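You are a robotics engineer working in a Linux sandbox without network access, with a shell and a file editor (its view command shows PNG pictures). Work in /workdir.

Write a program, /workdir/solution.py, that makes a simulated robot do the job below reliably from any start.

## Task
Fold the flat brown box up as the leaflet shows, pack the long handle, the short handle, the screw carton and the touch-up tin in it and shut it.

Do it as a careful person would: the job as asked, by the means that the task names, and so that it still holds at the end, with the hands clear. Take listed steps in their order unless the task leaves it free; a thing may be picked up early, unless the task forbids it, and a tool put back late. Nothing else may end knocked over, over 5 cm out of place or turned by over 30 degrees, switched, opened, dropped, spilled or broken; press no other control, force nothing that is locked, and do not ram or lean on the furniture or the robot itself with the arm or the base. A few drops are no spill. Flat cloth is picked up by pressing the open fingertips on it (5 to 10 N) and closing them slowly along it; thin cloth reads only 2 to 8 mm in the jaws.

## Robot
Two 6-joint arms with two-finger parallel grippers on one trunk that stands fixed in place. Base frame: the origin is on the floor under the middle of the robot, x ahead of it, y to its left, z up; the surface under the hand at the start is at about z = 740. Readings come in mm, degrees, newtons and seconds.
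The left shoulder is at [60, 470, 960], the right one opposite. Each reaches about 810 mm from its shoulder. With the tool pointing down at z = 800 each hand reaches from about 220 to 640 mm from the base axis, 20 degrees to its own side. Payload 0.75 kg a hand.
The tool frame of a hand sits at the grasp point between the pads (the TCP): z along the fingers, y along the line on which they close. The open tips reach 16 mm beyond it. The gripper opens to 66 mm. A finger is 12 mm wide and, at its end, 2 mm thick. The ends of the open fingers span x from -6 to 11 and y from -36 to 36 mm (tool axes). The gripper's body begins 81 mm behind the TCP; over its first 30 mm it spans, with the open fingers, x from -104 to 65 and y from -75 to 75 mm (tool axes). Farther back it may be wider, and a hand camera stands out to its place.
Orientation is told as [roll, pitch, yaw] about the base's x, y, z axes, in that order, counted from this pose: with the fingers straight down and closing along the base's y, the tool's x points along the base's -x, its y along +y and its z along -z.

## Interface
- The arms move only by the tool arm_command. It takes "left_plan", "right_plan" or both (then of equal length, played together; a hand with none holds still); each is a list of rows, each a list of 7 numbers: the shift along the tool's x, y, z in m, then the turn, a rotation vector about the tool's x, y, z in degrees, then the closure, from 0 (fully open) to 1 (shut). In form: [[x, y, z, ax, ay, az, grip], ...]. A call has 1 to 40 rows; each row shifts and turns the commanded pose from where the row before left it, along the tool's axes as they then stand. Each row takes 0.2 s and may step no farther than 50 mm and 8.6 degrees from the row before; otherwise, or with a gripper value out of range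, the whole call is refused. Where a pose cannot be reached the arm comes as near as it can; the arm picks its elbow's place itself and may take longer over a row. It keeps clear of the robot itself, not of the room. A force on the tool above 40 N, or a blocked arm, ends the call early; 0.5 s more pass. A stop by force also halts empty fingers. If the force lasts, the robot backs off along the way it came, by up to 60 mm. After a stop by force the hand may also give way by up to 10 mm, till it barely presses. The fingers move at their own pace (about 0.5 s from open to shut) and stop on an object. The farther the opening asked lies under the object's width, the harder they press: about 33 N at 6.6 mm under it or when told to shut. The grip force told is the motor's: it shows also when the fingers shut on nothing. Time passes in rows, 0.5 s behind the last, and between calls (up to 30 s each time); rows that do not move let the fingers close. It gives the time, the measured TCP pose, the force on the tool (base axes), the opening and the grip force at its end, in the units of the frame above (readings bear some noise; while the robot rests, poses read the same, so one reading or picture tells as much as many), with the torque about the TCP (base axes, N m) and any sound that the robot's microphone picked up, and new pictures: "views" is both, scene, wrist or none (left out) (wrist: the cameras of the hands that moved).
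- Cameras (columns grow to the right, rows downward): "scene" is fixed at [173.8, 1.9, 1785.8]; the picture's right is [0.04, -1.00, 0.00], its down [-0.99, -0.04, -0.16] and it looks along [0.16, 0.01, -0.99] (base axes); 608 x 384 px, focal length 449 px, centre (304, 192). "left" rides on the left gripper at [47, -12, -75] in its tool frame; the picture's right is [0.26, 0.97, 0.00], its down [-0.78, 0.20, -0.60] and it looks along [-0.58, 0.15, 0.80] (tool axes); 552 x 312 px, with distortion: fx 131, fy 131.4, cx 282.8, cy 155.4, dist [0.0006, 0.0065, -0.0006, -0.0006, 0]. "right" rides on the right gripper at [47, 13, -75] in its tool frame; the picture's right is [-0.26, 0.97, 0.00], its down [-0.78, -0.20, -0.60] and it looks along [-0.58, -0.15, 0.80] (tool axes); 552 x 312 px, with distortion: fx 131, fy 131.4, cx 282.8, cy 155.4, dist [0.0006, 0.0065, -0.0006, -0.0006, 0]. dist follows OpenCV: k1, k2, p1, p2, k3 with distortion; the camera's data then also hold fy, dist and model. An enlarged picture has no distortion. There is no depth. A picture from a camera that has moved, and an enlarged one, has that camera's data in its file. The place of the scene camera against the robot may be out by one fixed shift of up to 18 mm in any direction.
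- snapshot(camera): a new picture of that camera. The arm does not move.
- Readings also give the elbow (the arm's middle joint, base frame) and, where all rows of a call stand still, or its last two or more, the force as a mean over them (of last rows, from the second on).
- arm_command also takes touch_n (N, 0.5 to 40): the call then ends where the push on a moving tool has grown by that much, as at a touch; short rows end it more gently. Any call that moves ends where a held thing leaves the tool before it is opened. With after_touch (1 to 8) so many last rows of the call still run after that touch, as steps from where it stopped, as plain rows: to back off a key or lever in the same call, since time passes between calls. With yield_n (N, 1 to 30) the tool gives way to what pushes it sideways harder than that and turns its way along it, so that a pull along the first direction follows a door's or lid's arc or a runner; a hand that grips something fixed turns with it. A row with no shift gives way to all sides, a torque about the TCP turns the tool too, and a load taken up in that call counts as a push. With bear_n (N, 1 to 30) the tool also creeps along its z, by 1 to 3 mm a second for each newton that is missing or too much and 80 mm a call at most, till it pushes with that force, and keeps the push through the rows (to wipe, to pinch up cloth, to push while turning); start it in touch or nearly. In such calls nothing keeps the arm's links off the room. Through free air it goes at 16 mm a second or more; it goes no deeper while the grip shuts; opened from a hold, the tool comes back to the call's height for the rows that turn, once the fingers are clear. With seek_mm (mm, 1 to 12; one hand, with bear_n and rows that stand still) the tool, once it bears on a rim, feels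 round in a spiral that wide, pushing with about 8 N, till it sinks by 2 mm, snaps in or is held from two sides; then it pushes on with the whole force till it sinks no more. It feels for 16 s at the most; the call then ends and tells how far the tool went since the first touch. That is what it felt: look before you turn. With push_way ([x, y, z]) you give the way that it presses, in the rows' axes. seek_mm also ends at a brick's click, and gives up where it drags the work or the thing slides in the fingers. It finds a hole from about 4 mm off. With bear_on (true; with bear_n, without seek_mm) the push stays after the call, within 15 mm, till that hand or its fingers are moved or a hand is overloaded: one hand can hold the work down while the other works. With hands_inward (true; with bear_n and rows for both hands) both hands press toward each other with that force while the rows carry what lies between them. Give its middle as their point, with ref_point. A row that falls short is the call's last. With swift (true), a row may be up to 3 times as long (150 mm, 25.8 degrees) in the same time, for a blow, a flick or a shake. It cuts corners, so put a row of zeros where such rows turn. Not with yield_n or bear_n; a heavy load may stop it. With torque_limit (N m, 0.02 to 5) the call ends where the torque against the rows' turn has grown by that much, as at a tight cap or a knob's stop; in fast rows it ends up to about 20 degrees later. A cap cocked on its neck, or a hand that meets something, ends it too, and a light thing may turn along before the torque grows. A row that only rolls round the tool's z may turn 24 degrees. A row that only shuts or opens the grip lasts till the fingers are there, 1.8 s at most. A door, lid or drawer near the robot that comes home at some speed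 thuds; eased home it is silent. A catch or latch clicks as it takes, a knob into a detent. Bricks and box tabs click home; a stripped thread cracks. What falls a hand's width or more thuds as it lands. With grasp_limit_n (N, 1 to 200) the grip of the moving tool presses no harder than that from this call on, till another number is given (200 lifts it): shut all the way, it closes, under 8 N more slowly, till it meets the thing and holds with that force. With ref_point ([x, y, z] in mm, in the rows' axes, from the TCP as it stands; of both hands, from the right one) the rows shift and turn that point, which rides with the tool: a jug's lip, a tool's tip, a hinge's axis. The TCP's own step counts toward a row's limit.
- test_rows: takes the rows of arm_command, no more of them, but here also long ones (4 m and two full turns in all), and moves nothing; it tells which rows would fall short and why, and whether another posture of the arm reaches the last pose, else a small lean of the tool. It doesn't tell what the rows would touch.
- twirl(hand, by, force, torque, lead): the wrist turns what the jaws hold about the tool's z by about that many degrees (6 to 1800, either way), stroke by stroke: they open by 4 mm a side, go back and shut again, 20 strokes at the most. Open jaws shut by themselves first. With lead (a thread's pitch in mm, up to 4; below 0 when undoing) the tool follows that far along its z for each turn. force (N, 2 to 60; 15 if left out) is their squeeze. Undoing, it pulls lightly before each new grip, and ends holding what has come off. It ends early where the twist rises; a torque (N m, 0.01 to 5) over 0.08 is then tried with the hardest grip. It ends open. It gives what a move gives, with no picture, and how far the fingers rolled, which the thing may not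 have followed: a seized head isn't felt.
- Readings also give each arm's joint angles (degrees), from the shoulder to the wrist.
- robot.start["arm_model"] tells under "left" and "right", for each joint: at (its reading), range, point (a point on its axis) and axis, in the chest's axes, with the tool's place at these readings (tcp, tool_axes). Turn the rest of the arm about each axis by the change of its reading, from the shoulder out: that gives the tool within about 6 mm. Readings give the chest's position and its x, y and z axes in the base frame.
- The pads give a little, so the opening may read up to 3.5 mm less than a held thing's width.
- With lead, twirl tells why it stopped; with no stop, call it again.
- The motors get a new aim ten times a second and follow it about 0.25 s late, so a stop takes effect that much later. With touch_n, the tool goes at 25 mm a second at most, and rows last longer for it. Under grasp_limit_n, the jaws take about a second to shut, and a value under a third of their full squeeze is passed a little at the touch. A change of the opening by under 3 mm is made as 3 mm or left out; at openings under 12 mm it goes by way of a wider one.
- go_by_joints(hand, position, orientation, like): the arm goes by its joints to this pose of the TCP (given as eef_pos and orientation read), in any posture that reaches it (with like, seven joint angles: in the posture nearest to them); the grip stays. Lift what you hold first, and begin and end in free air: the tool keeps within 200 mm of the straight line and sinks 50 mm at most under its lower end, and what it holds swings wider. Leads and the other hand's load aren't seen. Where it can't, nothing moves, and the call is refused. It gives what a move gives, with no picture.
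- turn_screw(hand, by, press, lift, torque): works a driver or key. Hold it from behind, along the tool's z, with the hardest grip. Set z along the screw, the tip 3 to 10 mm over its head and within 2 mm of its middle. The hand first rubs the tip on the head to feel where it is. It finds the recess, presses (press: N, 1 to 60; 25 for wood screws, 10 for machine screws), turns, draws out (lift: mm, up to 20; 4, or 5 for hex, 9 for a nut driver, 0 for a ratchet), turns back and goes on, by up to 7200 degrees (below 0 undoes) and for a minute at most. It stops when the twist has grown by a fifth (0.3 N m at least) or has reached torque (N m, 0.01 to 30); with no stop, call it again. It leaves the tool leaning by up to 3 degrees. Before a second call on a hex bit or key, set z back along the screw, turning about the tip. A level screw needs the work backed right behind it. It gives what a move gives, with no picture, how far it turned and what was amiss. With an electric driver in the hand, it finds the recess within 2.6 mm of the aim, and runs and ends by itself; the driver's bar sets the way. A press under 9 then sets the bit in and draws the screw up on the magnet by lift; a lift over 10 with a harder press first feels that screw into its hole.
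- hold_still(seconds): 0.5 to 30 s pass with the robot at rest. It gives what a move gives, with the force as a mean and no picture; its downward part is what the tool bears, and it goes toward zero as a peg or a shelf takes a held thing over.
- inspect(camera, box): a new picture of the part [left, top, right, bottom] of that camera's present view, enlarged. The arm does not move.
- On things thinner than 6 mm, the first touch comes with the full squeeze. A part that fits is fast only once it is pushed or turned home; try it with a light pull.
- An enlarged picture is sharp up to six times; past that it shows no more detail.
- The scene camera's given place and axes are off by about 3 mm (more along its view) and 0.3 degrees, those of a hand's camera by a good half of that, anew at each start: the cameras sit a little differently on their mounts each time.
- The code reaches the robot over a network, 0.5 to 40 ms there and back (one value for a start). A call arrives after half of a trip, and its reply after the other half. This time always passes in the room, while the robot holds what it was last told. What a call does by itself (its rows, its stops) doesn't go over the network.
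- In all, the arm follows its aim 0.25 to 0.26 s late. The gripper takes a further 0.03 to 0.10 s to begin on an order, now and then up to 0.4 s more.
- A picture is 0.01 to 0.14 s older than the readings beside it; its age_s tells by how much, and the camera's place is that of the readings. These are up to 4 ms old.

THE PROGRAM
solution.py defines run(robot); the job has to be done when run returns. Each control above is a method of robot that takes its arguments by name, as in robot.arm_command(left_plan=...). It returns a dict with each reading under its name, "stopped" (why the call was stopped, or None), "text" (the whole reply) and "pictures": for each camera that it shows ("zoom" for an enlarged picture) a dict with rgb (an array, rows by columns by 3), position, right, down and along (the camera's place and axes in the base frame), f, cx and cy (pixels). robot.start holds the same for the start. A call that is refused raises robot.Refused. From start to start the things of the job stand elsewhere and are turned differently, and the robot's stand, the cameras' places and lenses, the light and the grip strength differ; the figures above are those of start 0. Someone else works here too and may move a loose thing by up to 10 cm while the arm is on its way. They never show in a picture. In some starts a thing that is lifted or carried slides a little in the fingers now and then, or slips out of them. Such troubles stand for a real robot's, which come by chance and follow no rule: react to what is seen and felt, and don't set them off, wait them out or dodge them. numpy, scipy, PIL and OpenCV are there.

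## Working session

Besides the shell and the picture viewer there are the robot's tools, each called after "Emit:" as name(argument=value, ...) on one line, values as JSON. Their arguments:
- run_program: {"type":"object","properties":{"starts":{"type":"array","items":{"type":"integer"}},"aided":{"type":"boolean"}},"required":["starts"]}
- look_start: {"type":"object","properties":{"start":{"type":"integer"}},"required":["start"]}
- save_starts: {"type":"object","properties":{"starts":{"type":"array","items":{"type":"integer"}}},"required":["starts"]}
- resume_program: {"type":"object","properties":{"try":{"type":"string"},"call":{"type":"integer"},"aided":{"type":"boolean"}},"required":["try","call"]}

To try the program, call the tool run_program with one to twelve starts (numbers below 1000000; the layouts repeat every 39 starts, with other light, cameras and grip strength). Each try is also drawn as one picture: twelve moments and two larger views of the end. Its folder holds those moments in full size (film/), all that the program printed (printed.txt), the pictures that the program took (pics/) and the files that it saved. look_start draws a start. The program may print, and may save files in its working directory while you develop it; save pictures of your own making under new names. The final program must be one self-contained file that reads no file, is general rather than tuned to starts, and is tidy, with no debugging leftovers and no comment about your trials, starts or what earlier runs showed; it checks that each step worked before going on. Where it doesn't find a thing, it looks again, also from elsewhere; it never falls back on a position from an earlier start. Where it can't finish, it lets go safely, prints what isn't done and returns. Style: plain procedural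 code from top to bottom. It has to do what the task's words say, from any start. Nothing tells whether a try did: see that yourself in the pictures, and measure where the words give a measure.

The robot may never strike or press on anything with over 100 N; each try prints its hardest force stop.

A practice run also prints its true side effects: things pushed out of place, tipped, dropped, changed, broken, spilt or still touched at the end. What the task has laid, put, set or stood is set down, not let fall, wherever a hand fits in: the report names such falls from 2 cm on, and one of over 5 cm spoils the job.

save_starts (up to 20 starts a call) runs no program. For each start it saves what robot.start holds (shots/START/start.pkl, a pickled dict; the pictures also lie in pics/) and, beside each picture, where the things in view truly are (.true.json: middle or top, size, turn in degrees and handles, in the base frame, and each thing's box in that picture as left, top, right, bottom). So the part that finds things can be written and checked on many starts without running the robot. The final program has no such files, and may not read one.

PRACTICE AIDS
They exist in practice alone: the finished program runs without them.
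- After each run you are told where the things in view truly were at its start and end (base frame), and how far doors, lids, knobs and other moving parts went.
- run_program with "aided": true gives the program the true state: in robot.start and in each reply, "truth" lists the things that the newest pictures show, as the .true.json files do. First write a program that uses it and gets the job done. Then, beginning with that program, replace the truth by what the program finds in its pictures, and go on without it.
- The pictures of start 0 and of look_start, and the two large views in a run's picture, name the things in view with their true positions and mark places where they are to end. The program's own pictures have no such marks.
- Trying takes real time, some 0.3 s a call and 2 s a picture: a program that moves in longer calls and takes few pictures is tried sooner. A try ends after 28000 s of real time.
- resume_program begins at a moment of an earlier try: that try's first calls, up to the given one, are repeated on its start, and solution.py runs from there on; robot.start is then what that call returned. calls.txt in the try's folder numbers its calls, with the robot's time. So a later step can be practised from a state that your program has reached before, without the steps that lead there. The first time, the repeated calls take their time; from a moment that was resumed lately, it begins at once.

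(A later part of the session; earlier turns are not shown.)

```bash
cd /workdir; sed -n 420,800p dev/main.py
```

```text
        bluish = sample[(sample[..., 0] < .03) & (sample[..., 1] > 120), 0]
        if len(bluish) > 100:
            return layers[..., 0] - np.percentile(bluish, 35), light
    return layers[..., 0] + .06, light


def yellowness(picture):
    """About 0.035 more for brass than for card."""
    red, green, blue = cv2.split(cv2.GaussianBlur(picture['rgb'].astype(np.float32), (0, 0), 1))
    return (green - (red + blue) / 2) / (red + green + blue + 15)


def near(place, radius):
    return np.linalg.norm(GRID[..., :2] - place[:2], axis=2) < radius


def distance_to(mask):
    return cv2.distanceTransform((~mask).astype(np.uint8), cv2.DIST_L2, 3)


def grown(mask, by):
    return distance_to(mask) <= by


def shrunk(mask, by):
    return ~grown(~mask, by)


def map_of(picture, rotation, eye):
    """A picture laid onto the table, as maps of the evidence for (+) or against (-) each kind of surface.

    Card, warm and pale things, paper and any thing are told from the bare table; brass and colourless ones from card.
    """
    layers = np.dstack([*warmth_and_light(picture), yellowness(picture)])
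    warmth, light, yellow = cv2.split(on_table(layers, picture, rotation, eye))
    distance = np.linalg.norm(GRID - eye, axis=2)
    weight = np.clip(picture['f'] * (eye[2] - TABLE) / distance ** 2, 0, 1) * np.clip((light - 60) / 50, 0, 1)
    stripe = (warmth < -.13) & (light > 60)     # the deep blue band on the screw carton
    blue = (warmth < .04) & (light > 90) & ~stripe
    share = cv2.blur(blue.astype(np.float32), (91, 91))
    usual = (cv2.blur(light * blue, (91, 91)) + .02 * np.median(light[blue] if blue.any() else 250)) / (share + .02)
    pale = np.clip((light / usual - 1.35) / .2, -1, 1)
    grey = grown(shrunk(~blue & (warmth < .16), 2.5), 4)
    warm = np.clip((warmth - .13) / .07, -1, 1) * ~grey
    white = shrunk(grown(shrunk((pale > 0) & (warmth < .16) | stripe, 1), 8), 7)
    thing = np.where(white, 1, np.maximum(warm, pale * (pale > 0) - (pale <= 0)))
    on_card = yellow[warm * weight > .1]
    brass = np.clip((cv2.blur(yellow, (3, 3)) - (np.percentile(on_card, 45) if on_card.size else 0)) / .008 - 2, -1, 1)
    maps = dict(card=warm * ~grown(shrunk((brass > 0) & (warm > 0), 3), 6), warm=warm, thing=thing, brass=brass,
                pale=np.where(white, 1, -abs(warm)), paper=np.where(white, 1, -1 * blue),
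                colourless=np.clip((.16 - warmth) / .04, -1, 1))
    return dict({key: (value * weight).astype(np.float32) for key, value in maps.items()}, eye=eye, blue=blue & ~white)


def view(camera, points):
    """Take a close-up of these points and lay it onto the table."""
    return map_of(close_up(camera, points), *camera_pose(camera))


def silhouette(solids, eye, border=0):
    """What these solids hide of the table from eye, as a mask and the window of the map that it belongs to."""
    outlines = []
    for solid in solids:
        stretch = (eye[2] - TABLE) / np.maximum(eye[2] - solid[:, 2:], 40)
        outlines.append(eye[:2] + (solid[:, :2] - eye[:2]) * stretch - CORNER)
    corners, size = np.vstack(outlines), np.array(GRID.shape[1::-1])
    low = np.clip(corners.min(0) - border - 1, 0, size - 1).astype(int)
    high = np.clip(corners.max(0) + border + 2, low + 1, size).astype(int)
    mask = np.zeros((high - low)[::-1], np.uint8)
    for outline in outlines:
        cv2.fillConvexPoly(mask, cv2.convexHull(((outline - low) * 16).astype(np.int32)), 1, shift=4)
    return mask, np.s_[low[1]:high[1], low[0]:high[0]]


def footprint(solids, margin, eye=(0, 0, 1e6)):
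    """The silhouette of these solids with a margin round it, as a mask of the whole map."""
    whole = np.zeros(GRID.shape[:2], bool)
    if solids:
        mask, window = silhouette(solids, np.array(eye), margin)
        whole[window] = grown(mask > 0, margin)
    return whole


def covered(solids, views, key):
    """All the evidence that the solids' silhouettes cover."""
    total = 0
    for seen in views:
        mask, window = silhouette(solids, seen['eye'])
        total += cv2.mean(seen[key][window], mask)[0] * cv2.countNonZero(mask)
    return total


def agreement(solids, views, key):
    """From 1 for an outline that lies on the edges in the views, down to 0 for one that is not seen there."""
    support = seen_at_all = length = 0
    for seen in views:
        mask, window = silhouette(solids, seen['eye'], 9)
        inside = mask > 0
        for sign, band in ((1, shrunk(inside, 1.5) & ~shrunk(inside, 7)), (-1, grown(inside, 8) & ~grown(inside, 2.5))):
            support += sign * seen[key][window][band].sum()
            seen_at_all += abs(seen[key][window][band]).sum()
            length += band.sum() / len(views)
    return support / max(seen_at_all, .1 * length, 1)


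def climb(score, values, steps, halvings=4):
    """Improve the values one at a time, in ever finer steps."""
    values, steps = np.array(values, float), np.array(steps, float)
    best = score(values)
    for _ in range(halvings + 1):
        for _ in range(8):
            before = best
            for step in np.diag(steps):
                for sign in (1, -1):
                    while (trial := score(values + sign * step)) > best:
                        best, values = trial, values + sign * step
            if best == before:
                break
        steps /= 2
    return values


def merged(views, key, height):
    """The views' evidence as one map, for things at this height over the table."""
    total, weight = np.zeros(GRID.shape[:2], np.float32), 1e-6
    for seen in views:
        scale = 1 - height / (seen['eye'][2] - TABLE)
        shift = (seen['eye'][:2] - CORNER) * (1 - scale)
        layer = cv2.warpAffine(seen[key], np.array([[scale, 0, shift[0]], [0, scale, shift[1]]]), GRID.shape[1::-1])
        total, weight = total + layer, weight + abs(layer)
    return total / np.maximum(weight, .1)


def search(solids, inner, outer, allowed, yaws, cell):
    """The allowed place where the solids' footprint best covers one map and stands out from another; and how well."""
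    inner, outer, allowed = (cv2.resize(layer.astype(np.float32), None, fx=1 / cell, fy=1 / cell,
                                        interpolation=cv2.INTER_AREA) for layer in (inner, outer, allowed))
    reach = int((np.linalg.norm(np.vstack(solids)[:, :2], axis=1).max() + 16) / cell)
    best, place = -9, None
    for yaw in yaws:
        stamp = np.zeros((2 * reach + 1,) * 2, np.uint8)
        for solid in solids:
            outline = (solid @ rot(z=yaw).T)[:, :2] / cell + reach
            cv2.fillConvexPoly(stamp, cv2.convexHull((outline * 16).astype(np.int32)), 1, shift=4)
        ring = grown(stamp > 0, 14 / cell) & ~grown(stamp > 0, 5 / cell)
        inside = cv2.filter2D(inner, -1, stamp / stamp.sum(), borderType=cv2.BORDER_CONSTANT)
        clear = -cv2.filter2D(outer, -1, ring / ring.sum(), borderType=cv2.BORDER_CONSTANT)
        score = (inside + clear) / 4 + np.minimum(inside, clear) / 2
        _, top, _, spot = cv2.minMaxLoc(np.where(allowed > .5, score, -2))
        if top > best:
            best, place = top, np.array([*(CORNER + (np.array(spot) + .5) * cell - .5), yaw])
    return place, best


# ---------------------------------------------------------------- finding the box

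def box_at(place, angles):
    return [placed(place, solid) for solid in box_solids(angles)]


def fit_box(views, place, free=(), changed=()):
    """The place and the angles that best explain the views, and how well.

    The free panels may be a little off their believed angles; the changed ones and the ears may stand anywhere.
    """
    believed = np.array([box['angles'][name] for name in free])
    least = np.array([-45 if name.endswith(' ear') else 0 for name in free])
    most = np.array([93 if name in ('back wall', 'lid', 'front wall') else 150 for name in free])

    def score(values):
        beyond = values[3:] - np.clip(values[3:], least, most)
        doubt = np.minimum(((values[3:] - believed) / 10) ** 2, 9).sum() + 20 * abs(beyond).sum()
        angles = dict(box['angles'], **dict(zip(free, values[3:])))
        return covered(box_at(values[:3], angles), views, 'card') - 12 * doubt

    values = np.r_[climb(lambda moved: score(np.r_[moved, believed]), place, [4, 4, 1], 1), believed]
    for group in (changed, *([name] for name in free if name.endswith(' ear'))):
        trials = np.array([values])
        for index in map(free.index, group):
            angles = np.arange(least[index], most[index], 6 * len(group))
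            trials = np.repeat(trials, len(angles), 0)
            trials[:, 3 + index] = np.resize(angles, len(trials))
        values = max([values, *trials], key=score)
    values = climb(score, values, [2, 2, .6] + [6] * len(free), 3)
    angles = dict(box['angles'], **dict(zip(free, values[3:])))
    return values[:3], angles, agreement(box_at(values[:3], angles), views, 'card')


def search_box(views, allowed):
    card = merged(views, 'card', 0)
    return search(box_solids(box['angles']), card, card, allowed, range(-180, 180, 3), 4)[0]


def table_corners(x0, x1, y0, y1):
    return placed((0, 0, 0), prism(rectangle(x0, x1, y0, y1), 30))


def viewpoint(hand, x, y, height, lean):
    """A waypoint for looking down from this height over the table, toward the other hand's side."""
    s = SIDE[hand]
    return waypoint([x, y, height], rot(x=-s * lean) @ rot(z=-s * 90) @ DOWN, gap=66, place=(0, 0, 0))


def stand_aside():
    go(**{hand: [viewpoint(hand, 330, s * 380, 230, 0)] for hand, s in SIDE.items()})


def find_blank():
    """Find the flat box anywhere on the table, with more cameras from more sides if need be."""
    views = []
    stand_aside()
    for y, lean in ((None, 0), (330, 10), (150, 25)):
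        if y is not None:
            go(left=[viewpoint('left', 380, y, 300, lean)] * 2)
            views.append(view('left', table_corners(110, 680, -220, 700)))
        views.append(view('scene', table_corners(110, 680, -220, 700)))
        place, _, sure = fit_box(views, search_box(views, GRID[..., 0] < 620))
        if sure > .6:
            box['place'] = place
            return
    raise Trouble('the flat box was not found')


def stand_back(farther=0):
    """Take both hands to where their cameras look down at the box from its two ends."""
    x, y = np.clip(box['place'][:2], [350, -90], [410, 230])
    beyond = 330 if box['angles']['front wall'] > 60 and y < 0 else 230
    goals = {'left': viewpoint('left', x, y + beyond + farther, 220, 30),
             'right': viewpoint('right', x, min(y, 100) - 170 - farther, 220, 36)}
    try:
        go(*[[goal] for goal in goals.values()], turn=8)
    except Trouble:
        let_go()
        state['adrift'] = True
    if state['adrift']:
        for hand, goal in goals.items():
            swing(hand, *goal[:2])
        go(*[[goal] for goal in goals.values()])
        state['adrift'] = False


def views_of_box(cameras, margin):
    corners = np.vstack(box_at(box['place'], box['angles']))
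    around = np.vstack([corners + [dx, dy, 0] for dx in (-margin, margin) for dy in (-margin, margin)])
    return [view(camera, around) for camera in cameras]


def look_at_box(*changed):
    """Measure where the box is and how its panels stand; changed names the panels that were just worked on."""
    free = [name for name, (parent, *_) in PANELS.items()
            if name in changed or box['angles'][name] > 3 or name.endswith(' ear') and box['angles'][parent] > 30]
    for farther, margin in ((0, 45), (70, 150), (140, 150)):
        stand_back(farther)
        views = views_of_box(('scene', 'left', 'right'), margin)
        place = search_box(views, near(box['place'], 160)) if farther else box['place']
        place, angles, sure = fit_box(views, place, free, changed)
        if sure > .75:
            box.update(place=place, angles=angles)
            return
    raise Trouble('the box was not found again')


def glance_at_box():
    """The box's place, as well as it can be seen while the right hand is busy over it."""
    views = views_of_box(('scene', 'left'), 110)
    place, _, sure = fit_box(views, box['place'])
    return place if sure > .75 else fit_box(views, search_box(views, near(box['place'], 160)))[0]


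# ---------------------------------------------------------------- calibrating hands and cameras on the flat box

def blank_marks():
    """Marks (point, normal, tangent) on the flat box's outer edge and on its dark slits."""
    flat = footprint(box_at((450, 0, 0), dict.fromkeys(PANELS, 0)), 0)
    edge = []
    for name, (*_, shape) in PANELS.items():
        outline = shape[len(shape) // 2:]
        for start, end in zip(outline, np.roll(outline, -1, 0)):
            length = np.linalg.norm(end - start)
            normal = np.cross(end - start, [0, 0, 1]) / length
            normal *= np.sign(normal @ (start - outline.mean(0)))
            for point in np.linspace(start, end, 2 * max(1, int(length / 4)) + 1)[1::2]:
                column, row = np.round((point + 5 * normal)[:2] + [450, 0] - CORNER).astype(int)
                if not flat[row, column] and not (name == 'inner wall' and 35 < abs(point[0]) < 76):
                    edge.append((point, normal, (end - start) / length))
    slits = [((s * u, -84.75, 2.2), (0, 1, 0), (1, 0, 0)) for s in END for u in range(40, 72, 3)]
    slits += [((s * 102.5, v, 2.5), (1, 0, 0), (0, 1, 0)) for s in END for v in range(96, 136, 4)]
    return np.array(edge), np.array(slits)


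EDGE, SLITS = blank_marks()


def profiles(picture, rotation, eye, marks, layers, reach):
    """For the marks in view: which they are, their pixels, their normals there and the layers sampled along these."""
    points, normals, tangents = marks.transpose(1, 0, 2)
    pixels, depth = project(picture, rotation, eye, points)
    tangent = project(picture, rotation, eye, points + tangents)[0] - pixels
    normal = tangent[:, ::-1] * [1, -1] / (np.linalg.norm(tangent, axis=1, keepdims=True) + 1e-9)
    normal *= np.sign(((project(picture, rotation, eye, points + normals)[0] - pixels) * normal).sum(1, keepdims=True))
    shown = (depth > 20) & (pixels > 4).all(1) & (pixels < np.array(layers[0].shape[::-1]) - 4).all(1)
    spots = pixels[shown, None] + np.arange(-reach, reach + .1, .5)[:, None] * normal[shown, None] - .5
    samples = [map_coordinates(layer, [spots[..., 1], spots[..., 0]], order=1, mode='nearest') for layer in layers]
    return points[shown], pixels[shown], normal[shown], *samples


def peaks(response, least):
    """For each row of half-pixel samples: how far its peak lies from the middle, and whether it is a clear one."""
    rows, top = np.arange(len(response)), response.argmax(1)
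    inner = np.clip(top, 1, response.shape[1] - 2)
    before, at, after = (response[rows, inner + k] for k in (-1, 0, 1))
    vertex = (before - after) / np.minimum(before - 2 * at + after, -1e-6) / 2
    offset = (inner + vertex - (response.shape[1] - 1) / 2) / 2
    return offset[:, None], (at > least) & (top == inner)


def locate_camera(picture, rotation, eye, reaches, loose=5):
    """Refine a camera's pose in the box frame on the flat box's edges. Gives the pose and its spread, or None."""
    layers = warmth_and_light(picture)
    change = np.zeros(6)
    for reach in reaches:
        pose = rot(*change[3:]) @ rotation, eye + change[:3]
        marks = EDGE.copy()
        facing = ((pose[1] - EDGE[:, 0]) * EDGE[:, 1]).sum(1) > 0
        marks[facing, 0, 2] = .5    # an edge that faces the camera shows its foot
        points, pixels, normals, warmth, light = profiles(picture, *pose, marks, layers, reach + 3)
        plausible = (warmth[:, :-12] > .17) & (warmth[:, 12:] < .07) & (light[:, 12:] > 100)
        offset, clear = peaks((warmth[:, 4:-8] - warmth[:, 8:-4]) * plausible, .05)
        found = [(points[clear], (pixels + offset * normals)[clear], normals[clear])]
        if reach <= 6:
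            points, pixels, normals, warmth, light = profiles(picture, *pose, SLITS, layers, 8)
            beside = np.minimum(light[:, :1], light[:, -1:])
            dark = np.maximum(.85 * beside - light, 0)
            clear = (warmth[:, 0] > .17) & (warmth[:, -1] > .17) & (dark > .15 * beside).any(1)
            offset = dark @ np.arange(-8, 8.1, .5)[:, None] / (dark.sum(1, keepdims=True) + 1e-6)
            found.append((points[clear], (pixels + offset * normals)[clear], normals[clear]))
        points, targets, normals = (np.vstack(column) for column in zip(*found))
        if len(points) < 15:
            return None

        def misfit(values):
            pixels = project(picture, rot(*values[3:]) @ rotation, eye + values[:3], points)[0]
            off, soft = ((pixels - targets) * normals).sum(1), max(.4, reach / 8)
            return np.r_[soft * np.arcsinh(off / soft), values[:3] / 30, values[3:] / loose]

        fit = least_squares(misfit, change, max_nfev=20)
        change = fit.x
    if (abs(fit.fun) < .7).sum() < 70:
        return None
    return rot(*change[3:]) @ rotation, eye + change[:3], np.sqrt(np.diag(np.linalg.inv(fit.jac.T @ fit.jac)))


def locate_mount(hand):
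    """Find where a hand's camera truly sits from the edges of the open fingertips in its picture."""
    arm, marks = arms[hand], []
    for s in (-1, 1):
        y = s * gap_of(hand) / 2
        for start, direction, normal, spots in (((-2, y, 16), (1, 0, 0), (0, 0, 1), np.linspace(1.5, 8.2, 8)),
                                                ((-2, y, 16), (-.141, 0, -1), (-1, -s, 0), np.linspace(3, 30, 14)),
                                                ((7.7, y + s * 3.16, 16), (.205, s * .431, -1), (1, s, 0),
                                                 np.linspace(3, 30, 14))):
            marks += [(start + spot * np.array(direction), normal, direction) for spot in spots]
    marks, axes, told = np.array(marks), arm['camera axes'], arm['camera']
    picture = close_up(hand, np.array([(x, y, 16) for x in (-22, 42) for y in (-55, 55)]), (axes, told))
    light = cv2.GaussianBlur(picture['rgb'].max(2).astype(np.float32), (0, 0), 1)
    for reach in (20, 10, 5, 3):
        points, pixels, normals, samples = profiles(picture, axes, arm['camera'], marks, [light], reach + 2)
        offset, clear = peaks(samples[:, 4:] - samples[:, :-4], 10)

        def misfit(eye):
            off = project(picture, axes, eye, points)[0] - pixels - offset * normals
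            return np.r_[(off * normals).sum(1)[clear], (eye - told) / 10]

        arm['camera'] = least_squares(misfit, arm['camera'], loss='cauchy', f_scale=reach / 5).x
    arm['mount'] = arm['camera']


def photograph_blank(hand, middle, higher):
    """Pictures of the flat box from many postures of the wrist, each with the joints' readings."""
    s, shots = SIDE[hand], []
    for dx, dy, z, yaw, outward, sideways in (
```

```bash
cd /workdir; sed -n 800,1200p dev/main.py
```

```text
    for dx, dy, z, yaw, outward, sideways in (
            (0, 60, 130, 45, 10, 0), (20, 0, 90, -10, 25, 10), (0, 30, 90, 90, 20, 25), (30, 40, 80, 140, 25, 20),
            (-30, 20, 100, 100, 20, -25), (-20, -30, 70, 60, 33, 0), (-30, 80, 140, 0, -5, 5)):
        position = np.array([middle[0] + dx, middle[1] + s * dy, TABLE + z + higher])
        bearing = np.degrees(np.arctan2(*(position - shoulder(hand))[1::-1]))
        rotation = rot(z=bearing) @ rot(s * sideways, -outward) @ rot(z=-s * yaw - bearing) @ DOWN
        go(**{hand: [(position, rotation, 66, np.zeros(3))] * 2}, turn=8, views='wrist')
        shots.append((hand, read_joints(hand), state['reply']['pictures'][hand]))
        if 'mount' not in arms[hand] and len(shots) == 6:
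            locate_mount(hand)
    go(**{hand: [stay(hand, rise=60), viewpoint(hand, 330, s * 380, 230, 0)]}, turn=8)
    return shots


def calibrate(higher=0):
    """Find the joints' offsets, the cameras' true poses and the flat box's place, so that all pictures agree."""
    def seen_from_above():
        stand_aside()
        return fit_box([view('scene', table_corners(110, 680, -220, 700))], box['place'])[0]

    find_blank()
    before = seen_from_above()
    x, y = np.clip(box['place'][0], 340, 420), box['place'][1]
    shots = photograph_blank('left', (x, max(y, 10)), higher)
    shots += photograph_blank('right', (x - 20, np.clip(y - 70, -60, 30)), higher)
    if abs(seen_from_above() - before).max() > 6:      # the box was moved meanwhile
        return False
    start = np.r_[box['place'], *[np.r_[arms[hand]['offsets'], arms[hand]['camera']] for hand in SIDE]]
    prior = np.r_[box['place'], *[np.r_[np.zeros(6), arms[hand]['mount']] for hand in SIDE]]
    spread = np.array([20, 20, 3] + ([1.5, 1.5, 1.5, 3, 3, 3] + [.5] * 3) * 2)

    def camera_in_box(values, hand, joints):
        own = values[3:12] if hand == 'left' else values[12:]
        position, rotation = forward(hand, joints + own[:6])
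        return (rot(z=-values[2]) @ rotation @ arms[hand]['camera axes'],
                relative(values[:3], position + rotation @ own[6:]))

    def misfit(values):
        terms = [(values - prior) / spread]
        for hand, joints, (rotation, eye, loose) in located:
            axes, position = camera_in_box(values, hand, joints)
            terms += [(position - eye) / (.3 + loose[:3].max() / 2),
                      rotvec(axes @ rotation.T) / (.1 + loose[3:].max() / 2)]
        return np.concatenate(terms)

    for reaches in ((28, 18, 10, 6, 4, 3), (12, 6, 4, 3), (6, 4, 3)):
        located = [(hand, joints, locate_camera(picture, *camera_in_box(start, hand, joints), reaches))
                   for hand, joints, picture in shots]
        located = [shot for shot in located if shot[2]]
        fit = least_squares(misfit, start, loss='cauchy', f_scale=1.5)
        start = fit.x
    good = [hand for (hand, *_), off in zip(located, fit.fun[21:].reshape(-1, 6)) if abs(off).max() < 4]
    if min(good.count(hand) for hand in SIDE) < 3:
        return False
    box['place'] = fit.x[:3]
    for hand, own in zip(SIDE, fit.x[3:].reshape(2, 9)):
        arms[hand].update(offsets=own[:6], camera=own[6:])
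    calibrate_scene()
    return True


def calibrate_scene():
    """Correct the scene camera's pose, so that it sees the flat box where the hands' cameras do."""
    place = box['place']
    rotation, eye = told_pose(state['robot'].start['pictures']['scene'])
    picture = close_up('scene', placed(place, prism(rectangle(-185, 185, -230, 390), 0)))
    seen = [map_of(picture, rotation, eye)]
    flat = box_at(place, box['angles'])
    x, y = climb(lambda shift: covered([solid + [*shift, 0] for solid in flat], seen, 'card'), [0, 0], [8, 8])
    eye = eye - [x, y, 0]
    pose = locate_camera(picture, rot(z=-place[2]) @ rotation, relative(place, eye), (10, 6, 4, 3), loose=.2)
    state['scene'] = (rot(z=place[2]) @ pose[0], placed(place, pose[1])) if pose else (rotation, eye)


# ---------------------------------------------------------------- finding and moving the parts

NO_GRASP = 'no grasp is within reach'
DESCENT = (40, 22, 14, 8, 4, 3.5)   # the fingertips' heights in setting a part down


def part_at(name, place):
    return [placed(place, solid) for solid in PARTS[name]['solids']]


def out_of_box(spot):
    """A place (u, v, turn) in the box as a place (x, y, yaw) on the table."""
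    return np.r_[placed(box['place'], [*spot[:2], 0])[:2], box['place'][2] + spot[2]]


def in_tray(place):
    u, v, _ = relative(box['place'], [*place[:2], 0])
    return box['angles']['front wall'] > LATCHED and abs(u) < 102 and abs(v) < 95


def other_parts(*names):
    places = dict(parts, **{name: out_of_box(spot) for name, spot in packed.items()})
    return [solid for name, place in places.items() if name not in names and place is not None
            for solid in part_at(name, place)]


def blot_out(views, solids, margin):
    """Let the views say nothing where these solids are."""
    for seen in views:
        hidden = footprint(solids, margin, seen['eye'])
        for key in ('warm', 'pale', 'thing'):
            seen[key] = np.where(hidden, np.minimum(seen[key], 0), seen[key])


def tray_mouth():
    return [placed(box['place'], MOUTH)] if box['angles']['front wall'] > LATCHED else []


def without_box(views):
    """The views with the box taken out, so that parts show alike on the table and in the tray."""
    views = [dict(seen) for seen in views]
    blot_out(views, box_at(box['place'], box['angles']), 3)
    for seen in views:
        inside, brass, colourless = footprint(tray_mouth(), 0, seen['eye']), seen['brass'], seen['colourless']
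        for key, evidence in (('warm', brass), ('pale', colourless), ('thing', np.maximum(brass, colourless))):
            seen[key] = np.where(inside, evidence, seen[key])
    return views


def fit_part(name, views, allowed, least=.42):
    """A part's place in the views, or None if it is not clearly there."""
    key = 'pale' if name == 'screw carton' else 'warm'
    yaws = [0] if name == 'touch-up tin' else range(-180, 180, 6)
    place, score = search(PARTS[name]['solids'], merged(views, key, 11), merged(views, 'thing', 11), allowed, yaws, 2)
    place = climb(lambda values: covered(part_at(name, values), views, 'thing'), place, [3, 3, 4], 3)
    sure = agreement(part_at(name, place), views, 'thing')
    return place if score > least and sure > .6 else None


def find_leaflet(views):
    """The place of the leaflet's foot. It leans away from the robot."""
    def score(place):
        return covered([placed(place, LEAFLET)], views, 'paper')

    places = [(x, y, yaw) for x in range(490, 790, 25) for y in range(-100, 401, 60) for yaw in (-9, 0, 9)]
    return climb(score, max(places, key=score), [8, 16, 3], 3)


def find_edge(blue):
    """The x from which on the blue table top is seen."""
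    share = blue[90:940, 70:240].mean(0)
    step = share[12:] - share[:-12]
    return CORNER[0] + 70 + np.flatnonzero(step > max(step.max() / 2, .15)).max(initial=0)


def find_parts(views):
    """Check that the packed parts are in their places, and find the others on the table or in the tray."""
    rest = without_box(views)
    sought = [name for name in PARTS
              if name not in packed or covered(part_at(name, out_of_box(packed[name])), rest, 'thing') < 0]
    parts.update(dict.fromkeys(PARTS))
    blot_out(rest, other_parts(*sought), 5)
    allowed = (GRID[..., 0] < 720) & ~footprint(box_at(box['place'], box['angles']), 8) | footprint(tray_mouth(), 0)
    for least in (.65, .42):     # the clearly seen parts first, so that none is taken for a half hidden one
        for name in sought:
            if parts[name] is None:
                parts[name] = fit_part(name, rest, allowed, least)
                if parts[name] is not None:
                    blot_out(rest, part_at(name, parts[name]), 4)
                    packed.pop(name, None)
    return all(parts[name] is not None for name in sought)


def survey():
    """Find the parts, the bare table and the leaflet, from more places if need be."""
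    views = []
    if tray_mouth():
        go(right=[viewpoint('right', *box['place'][:2], 170, 0)] * 2, turn=8)
        views.append(view('right', placed(box['place'], MOUTH * [1.2, 1.2, 1])))
    for number, (x, y, lean) in enumerate(((400, -430, 5), (420, -270, 15), (330, -200, 25), (480, -380, 20))):
        go(right=[viewpoint('right', x, y, 250, lean)] * 2, turn=8)
        if number == 0:
            views.append(view('scene', table_corners(180, 760, -500, 400)))
        views.append(view('right', table_corners(180, 720, -500, 120)))
        if number > 0 and find_parts(views):
            break
    blue = np.any([seen['blue'] for seen in views], axis=0)
    state.update(bare=shrunk(grown(shrunk(blue, 4), 40), 36), edge=find_edge(blue), leaflet=find_leaflet(views))


def parking_places(name, taken):
    """Free places for a part beside the box, the handiest first."""
    leaflet = placed(state['leaflet'], LEAFLET)
    room = distance_to(taken | grown(~state['bare'], 10) | footprint([leaflet, *other_parts(name)], 10))
    low, high = np.vstack(PARTS[name]['solids']).min(0), np.vstack(PARTS[name]['solids']).max(0)
    spots = np.array([(x, y, 0) for x in np.linspace(low[0], high[0], 9) for y in (low[1], 0, high[1])])
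    options = []
    for x in range(280, 600, 12):
        for y in range(-460, -190, 12):
            for yaw in range(-180, 180, 45):
                columns, rows = (placed((x, y, yaw), spots)[:, :2] - CORNER).astype(int).T
                gaps = room[rows, columns]
                if gaps.min() > 4 and np.linalg.norm([x - 60, y + 470]) < 560:
                    cost = 8 * max(0, 14 - gaps.min()) + gaps.mean() + np.hypot(x - 420, y + 280) / 12
                    options.append((cost, (x, y, yaw)))
    return [place for _, place in sorted(options)[:60]]


def grasp_point(grasp, place, height, gap):
    """The waypoint for a grasp of a part at place, with the lower fingertip this high when the jaws are open."""
    x, y, rotation, opening = grasp
    spot = np.array([x, y, height + 3 * in_tray(place) + abs(rotation[2, 1]) * opening / 2])
    spot[:2] += ((lowest_corner(rotation)[0] - 3) * rotation[:, 0] + 6 * rotation[:, 2])[:2]
    return waypoint(spot, rotation, 0, gap, place=place)


def robot_allows(goal, margin):
    """Whether the right hand can come down to this pose and keep this margin toward the trunk."""
    now, above = arms['right']['joints'], joints_for('right', goal[0] + [0, 0, 90], goal[1])
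    poses = [arms['right']['command'], forward('right', (now + above) / 2), forward('right', above)]
    poses.append((poses[-1][0] - [margin, 0, 96], poses[-1][1]))
    rows = [[*(end - start) @ axes / 1000, *rotvec(axes.T @ rotation), 0]
            for (start, axes), (end, rotation) in zip(poses, poses[1:])]
    return 'fall short' not in state['robot'].test_rows(right_plan=np.array(rows).tolist())['text']


def within_reach(goal):
    for rise in (0, 90):
        joints = joints_for('right', goal[0] + [0, 0, rise], goal[1])
        if joints is None or joints[2] < 19 or abs(joints[5]) > 160 or abs(joints[3]) > 80 or not 20 < joints[4] < 120:
            return False
    return np.linalg.norm(wrist_of('right', *goal[:2])) < REACH


def reachable_goal(grasp, width, goals):
    return next((goal for goal in goals if within_reach(grasp_point(grasp, goal, 3, width))), None)


def choose_grasp(name, goals, into_box):
    """The most upright grasp that reaches the part and one of the goals, with room for the fingers.

    Into the box a part goes held by its middle and nearly upright; to be moved on the table it may be held askew.
    """
    place, margin = parts[name], (10, 18, 4)[state['balks'] % 3]
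    walls = [solid for solid in box_at(box['place'], box['angles']) if solid[:, 2].max() > TABLE + 20]
    room = np.minimum(distance_to(footprint(other_parts(name), 0)), distance_to(footprint(walls, 0)) - 12)
    postures = [(lean, 0) for lean in range(-15, 16, 5)]
    if not into_box:
        postures = [(lean, tilt) for lean in range(-40, 31, 5) for tilt in (0, -5, 5, -10, 10)]
    options = []
    for x, y, turn, width in PARTS[name]['grips']:
        for opening in (min(66, width + 22), min(66, width + 12)) if abs(x) < 20 or not into_box else ():
            fingers = [(x, y, 0) + rot(z=turn) @ [dx, s * (opening / 2 + 5), 0] for s in (-1, 1) for dx in (-6, 6)]
            columns, rows = (placed(place, fingers)[:, :2] - CORNER).astype(int).T
            cost = abs(x) + (width + 22 - opening) + 6 * max(0, 10 - room[rows, columns].min())
            for lean, tilt in postures:
                grasp = x, y, rot(z=turn) @ rot(y=lean) @ rot(x=tilt) @ DOWN, opening
                span = np.linalg.norm(wrist_of('right', *grasp_point(grasp, place, 3, width)[:2]))
                strain = 1.2 * max(0, span - PARTS[name]['reach'])
                if room[rows, columns].min() > -4 and not (into_box and strain > 30):
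                    options.append((cost + strain + abs(lean) + 2.5 * abs(tilt), width, grasp))
    for _, width, grasp in sorted(options, key=lambda option: option[0]):
        pick = grasp_point(grasp, place, 3, width)
        if within_reach(pick):
            goal = reachable_goal(grasp, width, goals)
            if goal is not None and robot_allows(pick, margin) and robot_allows(grasp_point(grasp, goal, 3, width), 4):
                return grasp, width, goal
    return None


def look_at_part(name):
    """Measure a part's place anew with the right hand's camera; None if it is no longer about there."""
    place = parts[name]
    views = without_box([view('right', placed(place, prism(rectangle(-95, 95, -60, 60), 20)))])
    blot_out(views, other_parts(name), 2)
    parts[name] = fit_part(name, views, near(place, 25))
    if parts[name] is not None and 'handle' not in name:
        period = 180 if name == 'screw carton' else 1e-6
        parts[name][2] = place[2] + (parts[name][2] - place[2] + period / 2) % period - period / 2


def pick_up(name, grasp, width):
    """Look at a part from above, take it and lift it clear. Gives the place where it lay."""
    hover = grasp_point(grasp, parts[name], 80, 66)
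    go(right=[stay('right', rise=max(0, hover[0][2] - aim('right')[0][2])), hover, hover], turn=8)
    look_at_part(name)
    place = parts[name]
    if place is None:
        raise Trouble(f'the {name} is not where it was')
    go(right=[grasp_point(grasp, place, height, grasp[3]) for height in (35, 22, 10, 3, 2)], step=12)
    go(right=[grasp_point(grasp, place, 3.5, 0)] * 10, grasp_limit_n=PARTS[name]['squeeze'])
    parts[name] = None
    if not -5 < gap_of('right') - width < 4:
        raise Trouble(f'the jaws did not close on the {name}')
    go(right=[grasp_point(grasp, place, height, 0) for height in (12, 25, 79 if in_tray(place) else 45)], step=20)
    return place


def lower_into_box(grasp, goal):
    """Take the held part over the front wall and then low along to its slot, unless the box is moved meanwhile."""
    u, v, _ = relative(box['place'], [*goal[:2], 0])
    outside, inside = (out_of_box((u, at, goal[2] - box['place'][2])) for at in (-175, min(v, -42)))
    if not in_tray(aim('right')[0]):
        go(right=[grasp_point(grasp, outside, height, 0) for height in (45, 82)], step=20)
    for leg in ([(inside, 79), (inside, 51)], [(inside, 40)] + [(goal, height) for height in DESCENT]):
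        go(right=[grasp_point(grasp, place, height, 0) for place, height in leg], step=18)
        seen = glance_at_box()
        if np.linalg.norm(seen - box['place']) > 10:
            box['place'] = seen
            return False
    return True


def release(name, grasp, width, goal):
    held = -5 < gap_of('right') - width < 4
    go(right=[grasp_point(grasp, goal, 3.5 + rise, min(66, width + 9)) for rise in (0, 0, 0, 87)], step=15)
    if not held:
        raise Trouble(f'the {name} was lost on the way')


def set_down(name, grasp, width, goal):
    """Carry the held part at its present height to a place on the table and set it down."""
    cruise = aim('right')[0][2] - grasp_point(grasp, goal, 0, 0)[0][2]
    go(right=[grasp_point(grasp, goal, cruise, 0)], step=20)
    go(right=[grasp_point(grasp, goal, height, 0) for height in DESCENT], step=12)
    release(name, grasp, width, goal)
    parts[name] = np.array(goal, float)


def pack_part(name, taken, grasp, width, slot):
    """Put a part into its slot; if the box is moved from under it, put it back on the table."""
    place = pick_up(name, grasp, width)
    if lower_into_box(grasp, slot):
        release(name, grasp, width, slot)
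        packed[name] = (*PARTS[name]['slot'], slot[2] - box['place'][2])
    else:
        print(f'The box was moved while the {name} was on its way.')
        goals = parking_places(name, taken | footprint(box_at(box['place'], box['angles']), 45))
        go(right=[stay('right', rise=TABLE + 97 - aim('right')[0][2])], step=15)
        set_down(name, grasp, width, reachable_goal(grasp, width, goals) or place)
    look_at_box()


def shift_part(name, taken, into_box=False):
    """Move a part into its slot if that is wanted and within reach, else to a place that is not taken."""
    try:
        if parts[name] is None:
            raise Trouble(f'the {name} was not found')
        plan = into_box and choose_grasp(name, [out_of_box((*PARTS[name]['slot'], turn)) for turn in (0, 180)], True)
        if plan:
            pack_part(name, taken, *plan)
        elif plan := choose_grasp(name, parking_places(name, taken), False):
            pick_up(name, *plan[:2])
            set_down(name, *plan)
        else:
            raise Trouble(NO_GRASP)
    except Trouble as trouble:
        print(f'Moving the {name}: {trouble}')
        state['balks'] += str(trouble) in (TRUNK, NO_GRASP)
        let_go()
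        look_at_box()
        survey()


def swept(places):
    """The part of the table that the flat box and the fingers round it cover, at and between these places."""
    outlines = [placed(place, prism(rectangle(-half, half, -front, 350), 0))
                for place in places for half, front in ((115, 192), (150, 150))]
    return footprint([np.vstack(outlines)], 22)


def clear_the_way(taken):
    """Move the parts that lie on the taken part of the table out of it."""
    for _ in range(9):
        in_the_way = [name for name, place in parts.items()
                      if place is None or (footprint(part_at(name, place), 0) & taken).any()]
        if not in_the_way:
            return
        shift_part(in_the_way[0], taken)
    raise Trouble('the parts could not be moved out of the way')


# ---------------------------------------------------------------- placing the box

# For each kind of work: the best y for the box; how far from its middle the hands work toward the trunk, and between
# which v; how far the table has to back it there; and how far the sides and the wings reach toward the leaflet.
NEEDS = {'near side': (30, 114, (30, 30), 132, 158, 146), 'far side': (30, 100, (30, 30), 105, 160, 192),
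         'ears': (30, 108, (-90, 110), 105, 150, 146), 'tray': (-50, 121, (20, 225), 132, 110, 146)}


def drawback(place, work):
    """How badly a place suits this work: the box should lie clear of the trunk, the table's edge and the leaflet."""
    best_y, inward, ends, backed, side, wing = NEEDS[work]
    x, y, yaw = place
    u, v, _ = relative(place, placed(state['leaflet'], np.linspace(LEAFLET[0], LEAFLET[2], 85))).T
    reach = np.interp(v, [-200, -150, 150, 190, 300, 360], [105, side, side, 146, wing, wing - 50])
    on_leaflet = (reach - u)[(v > -200) & (v < 360)].max(initial=0)
    nearest = placed(place, [(-inward, end, 0) for end in ends])[:, 0].min()
    too_near = max(0, state['trunk'] - nearest, state['edge'] + backed - inward - nearest)
    awkward = max(x - 398, .3 * (386 - x), 0) + .4 * abs(y - best_y) + abs(yaw) * (.6 + .06 * abs(yaw))
    return 1.5 * on_leaflet + 4 * too_near + awkward


def work_place(work):
    places = [(x, NEEDS[work][0], yaw) for x in range(356, 431, 2) for yaw in range(-12, 13)]
    return np.array(min(places, key=lambda place: drawback(place, work)), float)
```

```bash
cd /workdir; sed -n 1200,1520p dev/main.py
```

```text
def fingertip(hand, place, spot, push):
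    """A waypoint for the shut fingertips at a spot on the box, leaning toward the shoulder as far as needed."""
    point = placed(place, spot)
    bearing = np.degrees(np.arctan2(*(point - shoulder(hand))[1::-1]))
    lean = np.degrees(np.arcsin(np.clip((np.linalg.norm((point - shoulder(hand))[:2]) - 560) / 216, .15, .75)))
    rotation = rot(z=bearing) @ rot(y=-lean) @ DOWN
    return waypoint(point - [0, 0, TABLE], rotation, 0, 0, push, place=(0, 0, 0))


def slide_blank(goal):
    """Press the box down with a fingertip of each hand and slide it to the goal."""
    start, spots = box['place'], {}
    for hand, v in (('left', 240), ('right', -115 if box['angles']['front wall'] < 5 else -35)):
        u = min(range(-80, 81, 10), key=lambda u: abs(placed(start, [u, v, 0])[0] - 370) + abs(u) / 4)
        spots[hand] = np.array([u, v, 3.0])

    def both(place, rise=0, press=0, drag=0):
        ways = {}
        for hand, spot in spots.items():
            travel = placed(goal, spot) - placed(start, spot)
            push = drag * travel / max(np.linalg.norm(travel), 5) - [0, 0, press]
            ways[hand] = fingertip(hand, place, spot + [0, 0, rise], push)
        return ways

    def follow(points, **options):
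        go([point['left'] for point in points], [point['right'] for point in points], **options)

    follow([both(start, 80), both(start, 30), both(start, 8)], step=20, turn=8)
    follow([both(start), both(start, 0, 8)], step=3)
    follow([both(start + (goal - start) * share, 0, 8, 4) for share in [*np.linspace(0, 1, 6), 1, 1, 1]], step=8)
    follow([both(goal, 0, 4), both(goal), both(goal, 15), both(goal, 70)], step=15)
    box['place'] = goal


def front_wall_grip(gap, rise=0, push=(0, 0, 0)):
    return along([0, -88, 22 + rise], gap=gap, push=push)


def take_front_wall():
    """Grip the front wall lightly: a hard pinch works its tabs out of their slots."""
    go(right=[front_wall_grip(44, 60), front_wall_grip(44)] + [front_wall_grip(0)] * 4, step=15, grasp_limit_n=14)


def leave_front_wall():
    go(right=[front_wall_grip(0)] * 2 + [front_wall_grip(44)] * 2 + [front_wall_grip(44, 60)], step=12)


def carry_tray(goal):
    """Take the folded tray by its front wall and slide it to the goal."""
    take_front_wall()
    box['place'] = goal
    leave_front_wall()


# ---------------------------------------------------------------- sides and wings

def crease_near_side():
    """The right hand holds the near side down while a left fingertip lifts the opposite edge of the flat box."""
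    def hold(rise, push=(0, 0, 0)):
        return across('right', [-110, 30, 3 + rise], 2, 28, push=push)

    def edge(angle, away=0, rise=0, push=(0, 0, 0)):
        (c, s), length = cos_sin(angle), 250.2 + away
        return across('left', [length * c + 1.5 * s - 101.5, 30, 1.5 + length * s - 1.5 * c + rise], 5 - .8 * angle, 28,
                      1, 66, push)

    def lift(angle, force):
        c, s = cos_sin(angle)
        return edge(angle, push=force * np.array([-c - .29 * s, 0, .29 * c - s]))

    firm = hold(0, (5, 0, -16))
    go([edge(0, 5, 70), edge(0, 5, 8)], [hold(70), hold(8)], step=15)
    go([edge(0, 5), edge(0, 5, push=(0, 0, -3)), edge(0, push=(-7, 0, -2))],
       [hold(0), hold(0, (4, 0, -16)), firm], step=3)
    go([lift(angle, 7) for angle in [*np.linspace(0, 46, 14)[1:], *[46] * 10]], [firm], step=10)
    shares = np.linspace(1, 0, 7)[1:]
    lowering = [lift(22 + 24 * share, 1 + 6 * share) for share in shares]
    easing = [hold(0, (5 * share, 0, -8 - 8 * share)) for share in shares]
    go(lowering + [edge(22, 15), edge(22, 15), edge(10, 15, 30), edge(10, 15, 70)],
       easing + [hold(0, (0, 0, -6)), hold(10), hold(50)], step=15)
    box['angles']['near side'] = 21


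def tip_up(grip, hold):
    """Tip the box up by a wall and lower it again, while the other hand holds a panel down.

    grip(angle, gap, rise) and hold(rise, press) give the waypoints of the two hands.
    """
    angles = np.linspace(0, 56, 12)
    up, down = angles[1:], angles[-2::-1]
    easing = [hold(np.interp(angle, [0, 25], [14, 3]), np.interp(angle, [20, 40], [0, 1])) for angle in down]
    return [([grip(0, 44, 70), grip(0, 44, 35), grip(0, 44)], [hold(70), hold(8), hold(0)]),
            ([grip(0, 44), grip(0), grip(0)], [hold(0, 1)]),
            ([grip(angle) for angle in up] + [grip(56)] * 8, [hold(4 * cos_sin(angle)[1], 1) for angle in up]),
            ([grip(angle) for angle in down] + [grip(0), grip(0, 40), grip(0, 40, 70)],
             easing + [hold(20), hold(60), hold(70)])]


def crease_sideways(s, kind):
    """The left hand holds a side or a wing down while the right tips the box up by the opposite side wall."""
    hinge, v, lean, grip_v = {'side': (101.5, 30, 28, 30), 'wing': (97, 225, 20, 20)}[kind]

    def hold(rise, press=0):
        return across('left', [s * (hinge + 9), v, 3 + rise], 4 * s, lean, push=(0, 0, -9 * press))

    def grip(angle, gap=0, rise=0):
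        c, k = cos_sin(angle)
        return across('right', [s * (103 - 204.5 * c + 20 * k), grip_v, 204.5 * k + 20 * c + rise],
                      s * max(.7 * angle, 5 * s), gap=gap)

    for gripping, holding in tip_up(grip, hold):
        go(holding, gripping, step=12)
    box['angles'][f'{END[s]} {kind}'] = 21


def fold_over(s, kind):
    """Fold a creased side or wing as far inward as it goes, while the other hand anchors the box."""
    hinge, length, v = {'side': (101.5, 47.2, 30), 'wing': (97, 39.3, 200)}[kind]
    pusher, holder = ('right', 'left') if s < 0 else ('left', 'right')

    def pad(angle, away=0, rise=0, force=0):
        (c, k), below = cos_sin(angle), np.interp(angle, [45, 90], [8, 12])
        radius, drop = (length, below) if angle < 90 else (length - below, 0)
        point = [s * (hinge + radius * c + 1.5 * k + away), v, max(radius * k + 1.5 - 1.5 * c - drop, 5) + rise]
        c, k = cos_sin(max(angle - 90, 0))
        lean = np.interp(angle, [25, 70], [5, 28]) if s < 0 else 28     # upright, the gripper passes over the trunk
        return across(pusher, point, -s * np.interp(angle, [90, 150], [2, -20]), lean, s, 66,
                      (-s * force * c, 0, -force * k))

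    def anchor(against=0, rise=0, press=16):
        if s < 0:
            return across(holder, [hinge + 8.5, v, 3 + rise], 0, 28, push=(-.6 * against, 0, -press))
        return across(holder, [-hinge, v, 16 + rise], 5, 28, gap=0 if press else 44,
                      push=(.55 * against, 0, -press / 2))

    go(**{pusher: [pad(16, 9, 70), pad(16, 9, 8)], holder: [anchor(0, 70, 0), anchor(0, 8, 0)]}, step=15)
    go(**{pusher: [pad(16, 9), pad(16, 9), pad(16, 2)], holder: [anchor(0, 0, 0), anchor()]}, step=3)
    force = 8
    for start, end in ((16, 40), (40, 65), (65, 100), (100, 140), (140, 178)):
        angles = np.linspace(start, end, 6)
        go(**{pusher: [pad(angle, force=force) for angle in angles],
              holder: [anchor(force * cos_sin(max(angle - 90, 0))[0]) for angle in angles]}, step=4)
        c, k = cos_sin(max(end - 90, 0))
        force = np.clip(force + .6 * lag_of(pusher) @ [s * c, 0, k], 3, 14)
    go(**{pusher: [pad(180, force=10)] * 12, holder: [anchor()]})
    go(**{pusher: [pad(angle) for angle in np.linspace(165, 85, 6)]}, step=8)
    go(**{pusher: [pad(85, 20), pad(85, 20, 60)], holder: [anchor(0, 0, 0), anchor(0, 70, 0)]}, step=10)
    box['angles'][f'{END[s]} {kind}'] = 84 if kind == 'side' else 96


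def floor_hold(hand, u, v, rise, press=0):
    return along([u, v, 3 + rise], 30 * SIDE[hand], push=(0, 0, -press))


# ---------------------------------------------------------------- ears and front wall

def fold_ear(s, which):
    """Sweep an ear inward with one open finger, low down, while the other hand holds the floor."""
    e, pusher, holder = (-1, 'right', 'left') if which == 'front' else (1, 'left', 'right')

    def pad(angle, rise=0, force=0, away=0, inward=0):
        (c, k), radius = cos_sin(angle), np.interp(angle, [80, 120], [38, 42]) - inward
        behind = np.interp(angle, [0, 90, 130, 170], [2, 7, 8, 10])
        point = [s * (102 - radius * k + behind * c + away), e * (93 + radius * c + behind * k),
                 np.interp(angle, [80, 120], [8, 28]) + rise]
        return across(pusher, point, s * min(angle / 6, 5), 24, s, 66, (-s * c * force, -e * k * force, 0))

    holding = [floor_hold(holder, -35 * s, -5 * e, *step) for step in ((70,), (8,), (3,), (0,), (0, 16))]
    go(**{pusher: [pad(0, rise, away=17, inward=46) for rise in (70, 45, 0)], holder: holding[:3]}, step=15)
    go(**{holder: holding[3:]}, step=3)
    angles = [*np.linspace(0, 90, 9)[1:], *np.linspace(90, 162, 9)]
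    go(**{pusher: [pad(0, away=8, inward=30), pad(0)] + [pad(angle, force=2.5) for angle in angles]}, step=6)
    go(**{pusher: [pad(163, force=2)] * 8 + [pad(150), pad(130), pad(110), pad(100, 45)]}, step=8)
    go(**{holder: holding[3::-1]}, step=15)
    box['angles'][f'{END[s]} {which} ear'] = 88


def pinch_back_ear(s):
    """Pinch a back ear flat against its side, so that it stays out of the back wall's way."""
    def jaws(v, inward, outward, rise=0):
        middle = s * (101.5 + (outward - inward) / 2)
        return across('left', [middle, v, 16 + rise], -3, 24, gap=max(0, inward + outward))

    holding = [floor_hold('right', -35 * s, -5, *step) for step in ((70,), (8,), (3,), (0,), (0, 16))]
    go([jaws(118, 36, 18, 70), jaws(118, 36, 18, 50)], holding, step=12)
    sweep = [jaws(118, 36, 18), jaws(95, 36, 18), jaws(80, 34, 16), jaws(67, 26, 11), jaws(57, 15, 6)]
    go(sweep + [jaws(55, 1, -1)] * 12, step=8)
    go(sweep[:1:-1] + [jaws(85, 34, 16, 55)], step=10, rubbing=True)
    go(right=holding[3::-1], step=15)
    box['angles'].update({f'{END[s]} side': 88, f'{END[s]} back ear': 93})


def crease_front():
    """The right hand holds the front wall down while the left tips the box up by its near side."""
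    def hold(rise, press=0):
        return floor_hold('right', 0, -101, rise, 14 * press)

    def grip(angle, gap=0, rise=0):
        c, k = cos_sin(angle)
        return across('left', [-104, 120 * c - 21 * k - 88, 120 * k + 21 * c + rise], -3, 35 - angle / 2, gap=gap)

    for gripping, holding in tip_up(grip, hold):
        go(gripping, holding, step=12)
    box['angles']['front wall'] = 22


def roll_front():
    """Push the front wall up, roll the inner wall over the ears, pinch it home and press its tabs into their slots.

    Meanwhile the left hand holds the far side upright, which stops the wall from being pushed in over the floor.
    """
    def hold(press=0, against=0, gap=0, rise=0):
        return across('left', [101.5, 36 + .4 * rise, 16 + rise], -3, 28, gap=gap, push=(0, -against, -press))

    def inner_pad(v, z, tilt, gap, push=(0, 0, 0)):
        return along([56, v, z], -tilt, 1, gap, push)

    def raising(angle, away=0, rise=0, force=0):
        c, s = cos_sin(angle)
        return inner_pad(-93.5 - 100.3 * c - 1.5 * s - away, 100.3 * s - 8.5 - 1.5 * c + rise,
                         np.interp(angle, [20, 90], [22, 12]), np.interp(angle, [55, 90], [0, 44]), (0, force, 0))

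    def backing(angle, away=0, rise=0, force=0):
        c, s = cos_sin(angle)
        return along([56, -93 - 39 * c - away, 39 * s + rise], -70, -1, 66, (0, force, 0))

    def rolling(slope):
        """The pad on the inner wall, when that points this far below the level."""
        (c, s), (top_c, top_s) = cos_sin(slope), cos_sin(np.interp(slope, [-90, -10], [5, 50]))
        v = -91.5 + 6.3 * top_s + 37.5 * c + np.interp(slope, [-90, 0, 90], [-3.5, 0, 1.5])
        z = 49.5 + 6.3 * top_c - 37.5 * s + 1.5 * c
        force = np.interp(slope, [-90, -50, 0, 25, 60], [4.5, 6, 6.5, 5.5, 0])
        if sprung and slope < 8:
            tilt = np.degrees(np.arctan2(z - 39, v + 93))
            return inner_pad(v, z, tilt, np.hypot(z - 39, v + 93), (0, np.interp(slope, [-30, 8], [4, 2]), -force * c))
        gap = max(44 * (slope < 0), v + np.interp(slope, [0, 12], [102, 92]))
        return inner_pad(v, z, np.interp(slope, [30, 70], [12, 0]), gap, (0, -force * min(s, 0), -force * c))

    def pinch(tilt=0, press=0, z=14):
        return along([56, -88, z], tilt, push=(0, 0, -press))

    def ridge(rise, press=0):
        return across('left', [-72, -83, 53 + rise], -13, 22, push=(0, 0, -press))

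    # Half rolled, the wall is too limp to be pushed up by its edge; then the outer finger backs it.
    stands, bend = box['angles']['front wall'], box['angles']['wall top'] + box['angles']['inner wall']
    sprung = stands + 1.5 * bend > 90
    lift, start, away, slope = (backing, min(stands, 50), 35, -60) if sprung else (raising, 14, 10, -90)
    state['clicks'] = 0
    go([hold(gap=44, rise=rise) for rise in (70, 35, 0)], [lift(start, away, rise) for rise in (60, 10, 0)],
       step=15, grasp_limit_n=200)
    go([hold(gap=44), hold(), hold(), hold(12)], [lift(start, 8), lift(start, 3)], step=3)
    go([hold(12, 2)], [lift(angle, force=4) for angle in np.linspace(start, 90, 11)], step=6)
    for last in (-40, -15, 0, 15, 30, 45, 60, 90):
        if slope < last:
            go([hold(12, 5 * (last < 0))], [rolling(at) for at in np.linspace(slope, last, 6)], step=5, rubbing=True)
            box['angles'].update({'front wall': 52, 'wall top': 25 + .25 * last, 'inner wall': 25 + .25 * last})
            slope = last
        if lag_of('right')[2] > 27:
            raise Trouble('the inner wall does not go down')
    go(right=[pinch()] * 5, step=5, rubbing=True)
    for _ in range(8):      # if the tabs stick on the floor, working the jaws like a ratchet lifts them
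        if gap_of('right') > 11 and not state['clicks']:
            go(right=[pinch(8, z=6)] * 3 + [pinch(4, z=18)] + [pinch(4 - gap_of('right'), z=18)] * 4 + [pinch()],
               turn=3, rubbing=True)
    if not 6.5 < gap_of('right') < 22 and not state['clicks']:
        raise Trouble('the inner wall does not lie against the ears')
    go([hold(), hold(gap=40), hold(gap=40), hold(gap=40, rise=60),
        across('left', [-15, 45, 75], -8), ridge(35), ridge(5)], step=15, rubbing=True)
    for press in (16, 20, 22, 22):
        if not state['clicks']:
            go([ridge(2)], [pinch(-5), pinch(), pinch(), pinch()], turn=3, rubbing=True, grasp_limit_n=200)
            go([ridge(0), ridge(0, 8), ridge(0, 8)] + [ridge(0, press)] * 4, [pinch()] * 3 + [pinch(0, 8)],
               step=3, rubbing=True, grasp_limit_n=14)
        for tilts, limit in (((-6, -6), 14), ((-6, -6, -6, 0, 6, 6, 6), 200), ((0, 0, 0), 14)):
            if not state['clicks']:     # the ratchet worked the other way drags the inner wall down
                go([ridge(0, press - 2)], [pinch(tilt, 6) for tilt in tilts], turn=3, rubbing=True, grasp_limit_n=limit)
    if state['clicks']:
        box['angles'].update(ROLLED)
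    go([ridge(0), ridge(30), ridge(70)], [pinch()], rubbing=True)
    go(right=[stay('right', 50), stay('right', 50), stay('right', 50, rise=70)])


def seat_front():
    """Press the front wall's ridge down, so that the tabs sit deep in their slots."""
    def ridge(rise, press=0):
        return across('right', [0, -89, 52 + rise], 0, 4, push=(0, 0, -press))

    go(right=[ridge(50), ridge(6)], turn=8)
    go(right=[ridge(0, press) for press in (0, 12, 18, 22) for _ in range(5)], step=3)
    go(right=[ridge(0), ridge(60)], step=15)


# ---------------------------------------------------------------- flap and lid

def fold_flap():
    """The right hand tips the box so that the flap comes off the table; the left takes it and bends it up."""
    def wall(tip):
        c, k = cos_sin(tip)
        return along([0, 5 * c - 22 * k - 93, 5 * k + 22 * c], -tip)

    def flap(tip, angle, gap=0, away=0, push=(0, 0, 0)):
        (c, k), (flap_c, flap_k) = cos_sin(.92 * tip), cos_sin(angle)
        return along([0, 404.7 * c - 93 + (11 + away) * flap_c, 404.7 * k + 1.5 + (11 + away) * flap_k], 90 - angle,
                     gap=gap, push=push)

    go([along([0, 330, 184], 30, gap=66)], grasp_limit_n=200)
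    take_front_wall()
    go([along([0, 400, 184], 45, gap=66), flap(16, 30, 66, 60)], [wall(8), wall(16)], step=20)
    go([flap(16, 30, 66)] * 2 + [flap(16, 30)] * 3, step=10)
    tips = np.linspace(16, 0, 7)[1:]
    go([flap(tip, 75 - tip * 45 / 16) for tip in tips], [wall(tip) for tip in tips], step=10)
    go([flap(0, angle, push=(0, 0, -3)) for angle in (90, 110, 130, 130, 130, 130, 130)])
    go([flap(0, 105), flap(0, 80), flap(0, 78, 30), flap(0, 78, 30), flap(0, 78, 30, 60)], step=12)
    leave_front_wall()
    box['angles']['flap'] = 67


def on_lid(back, lid, distance, height):
```

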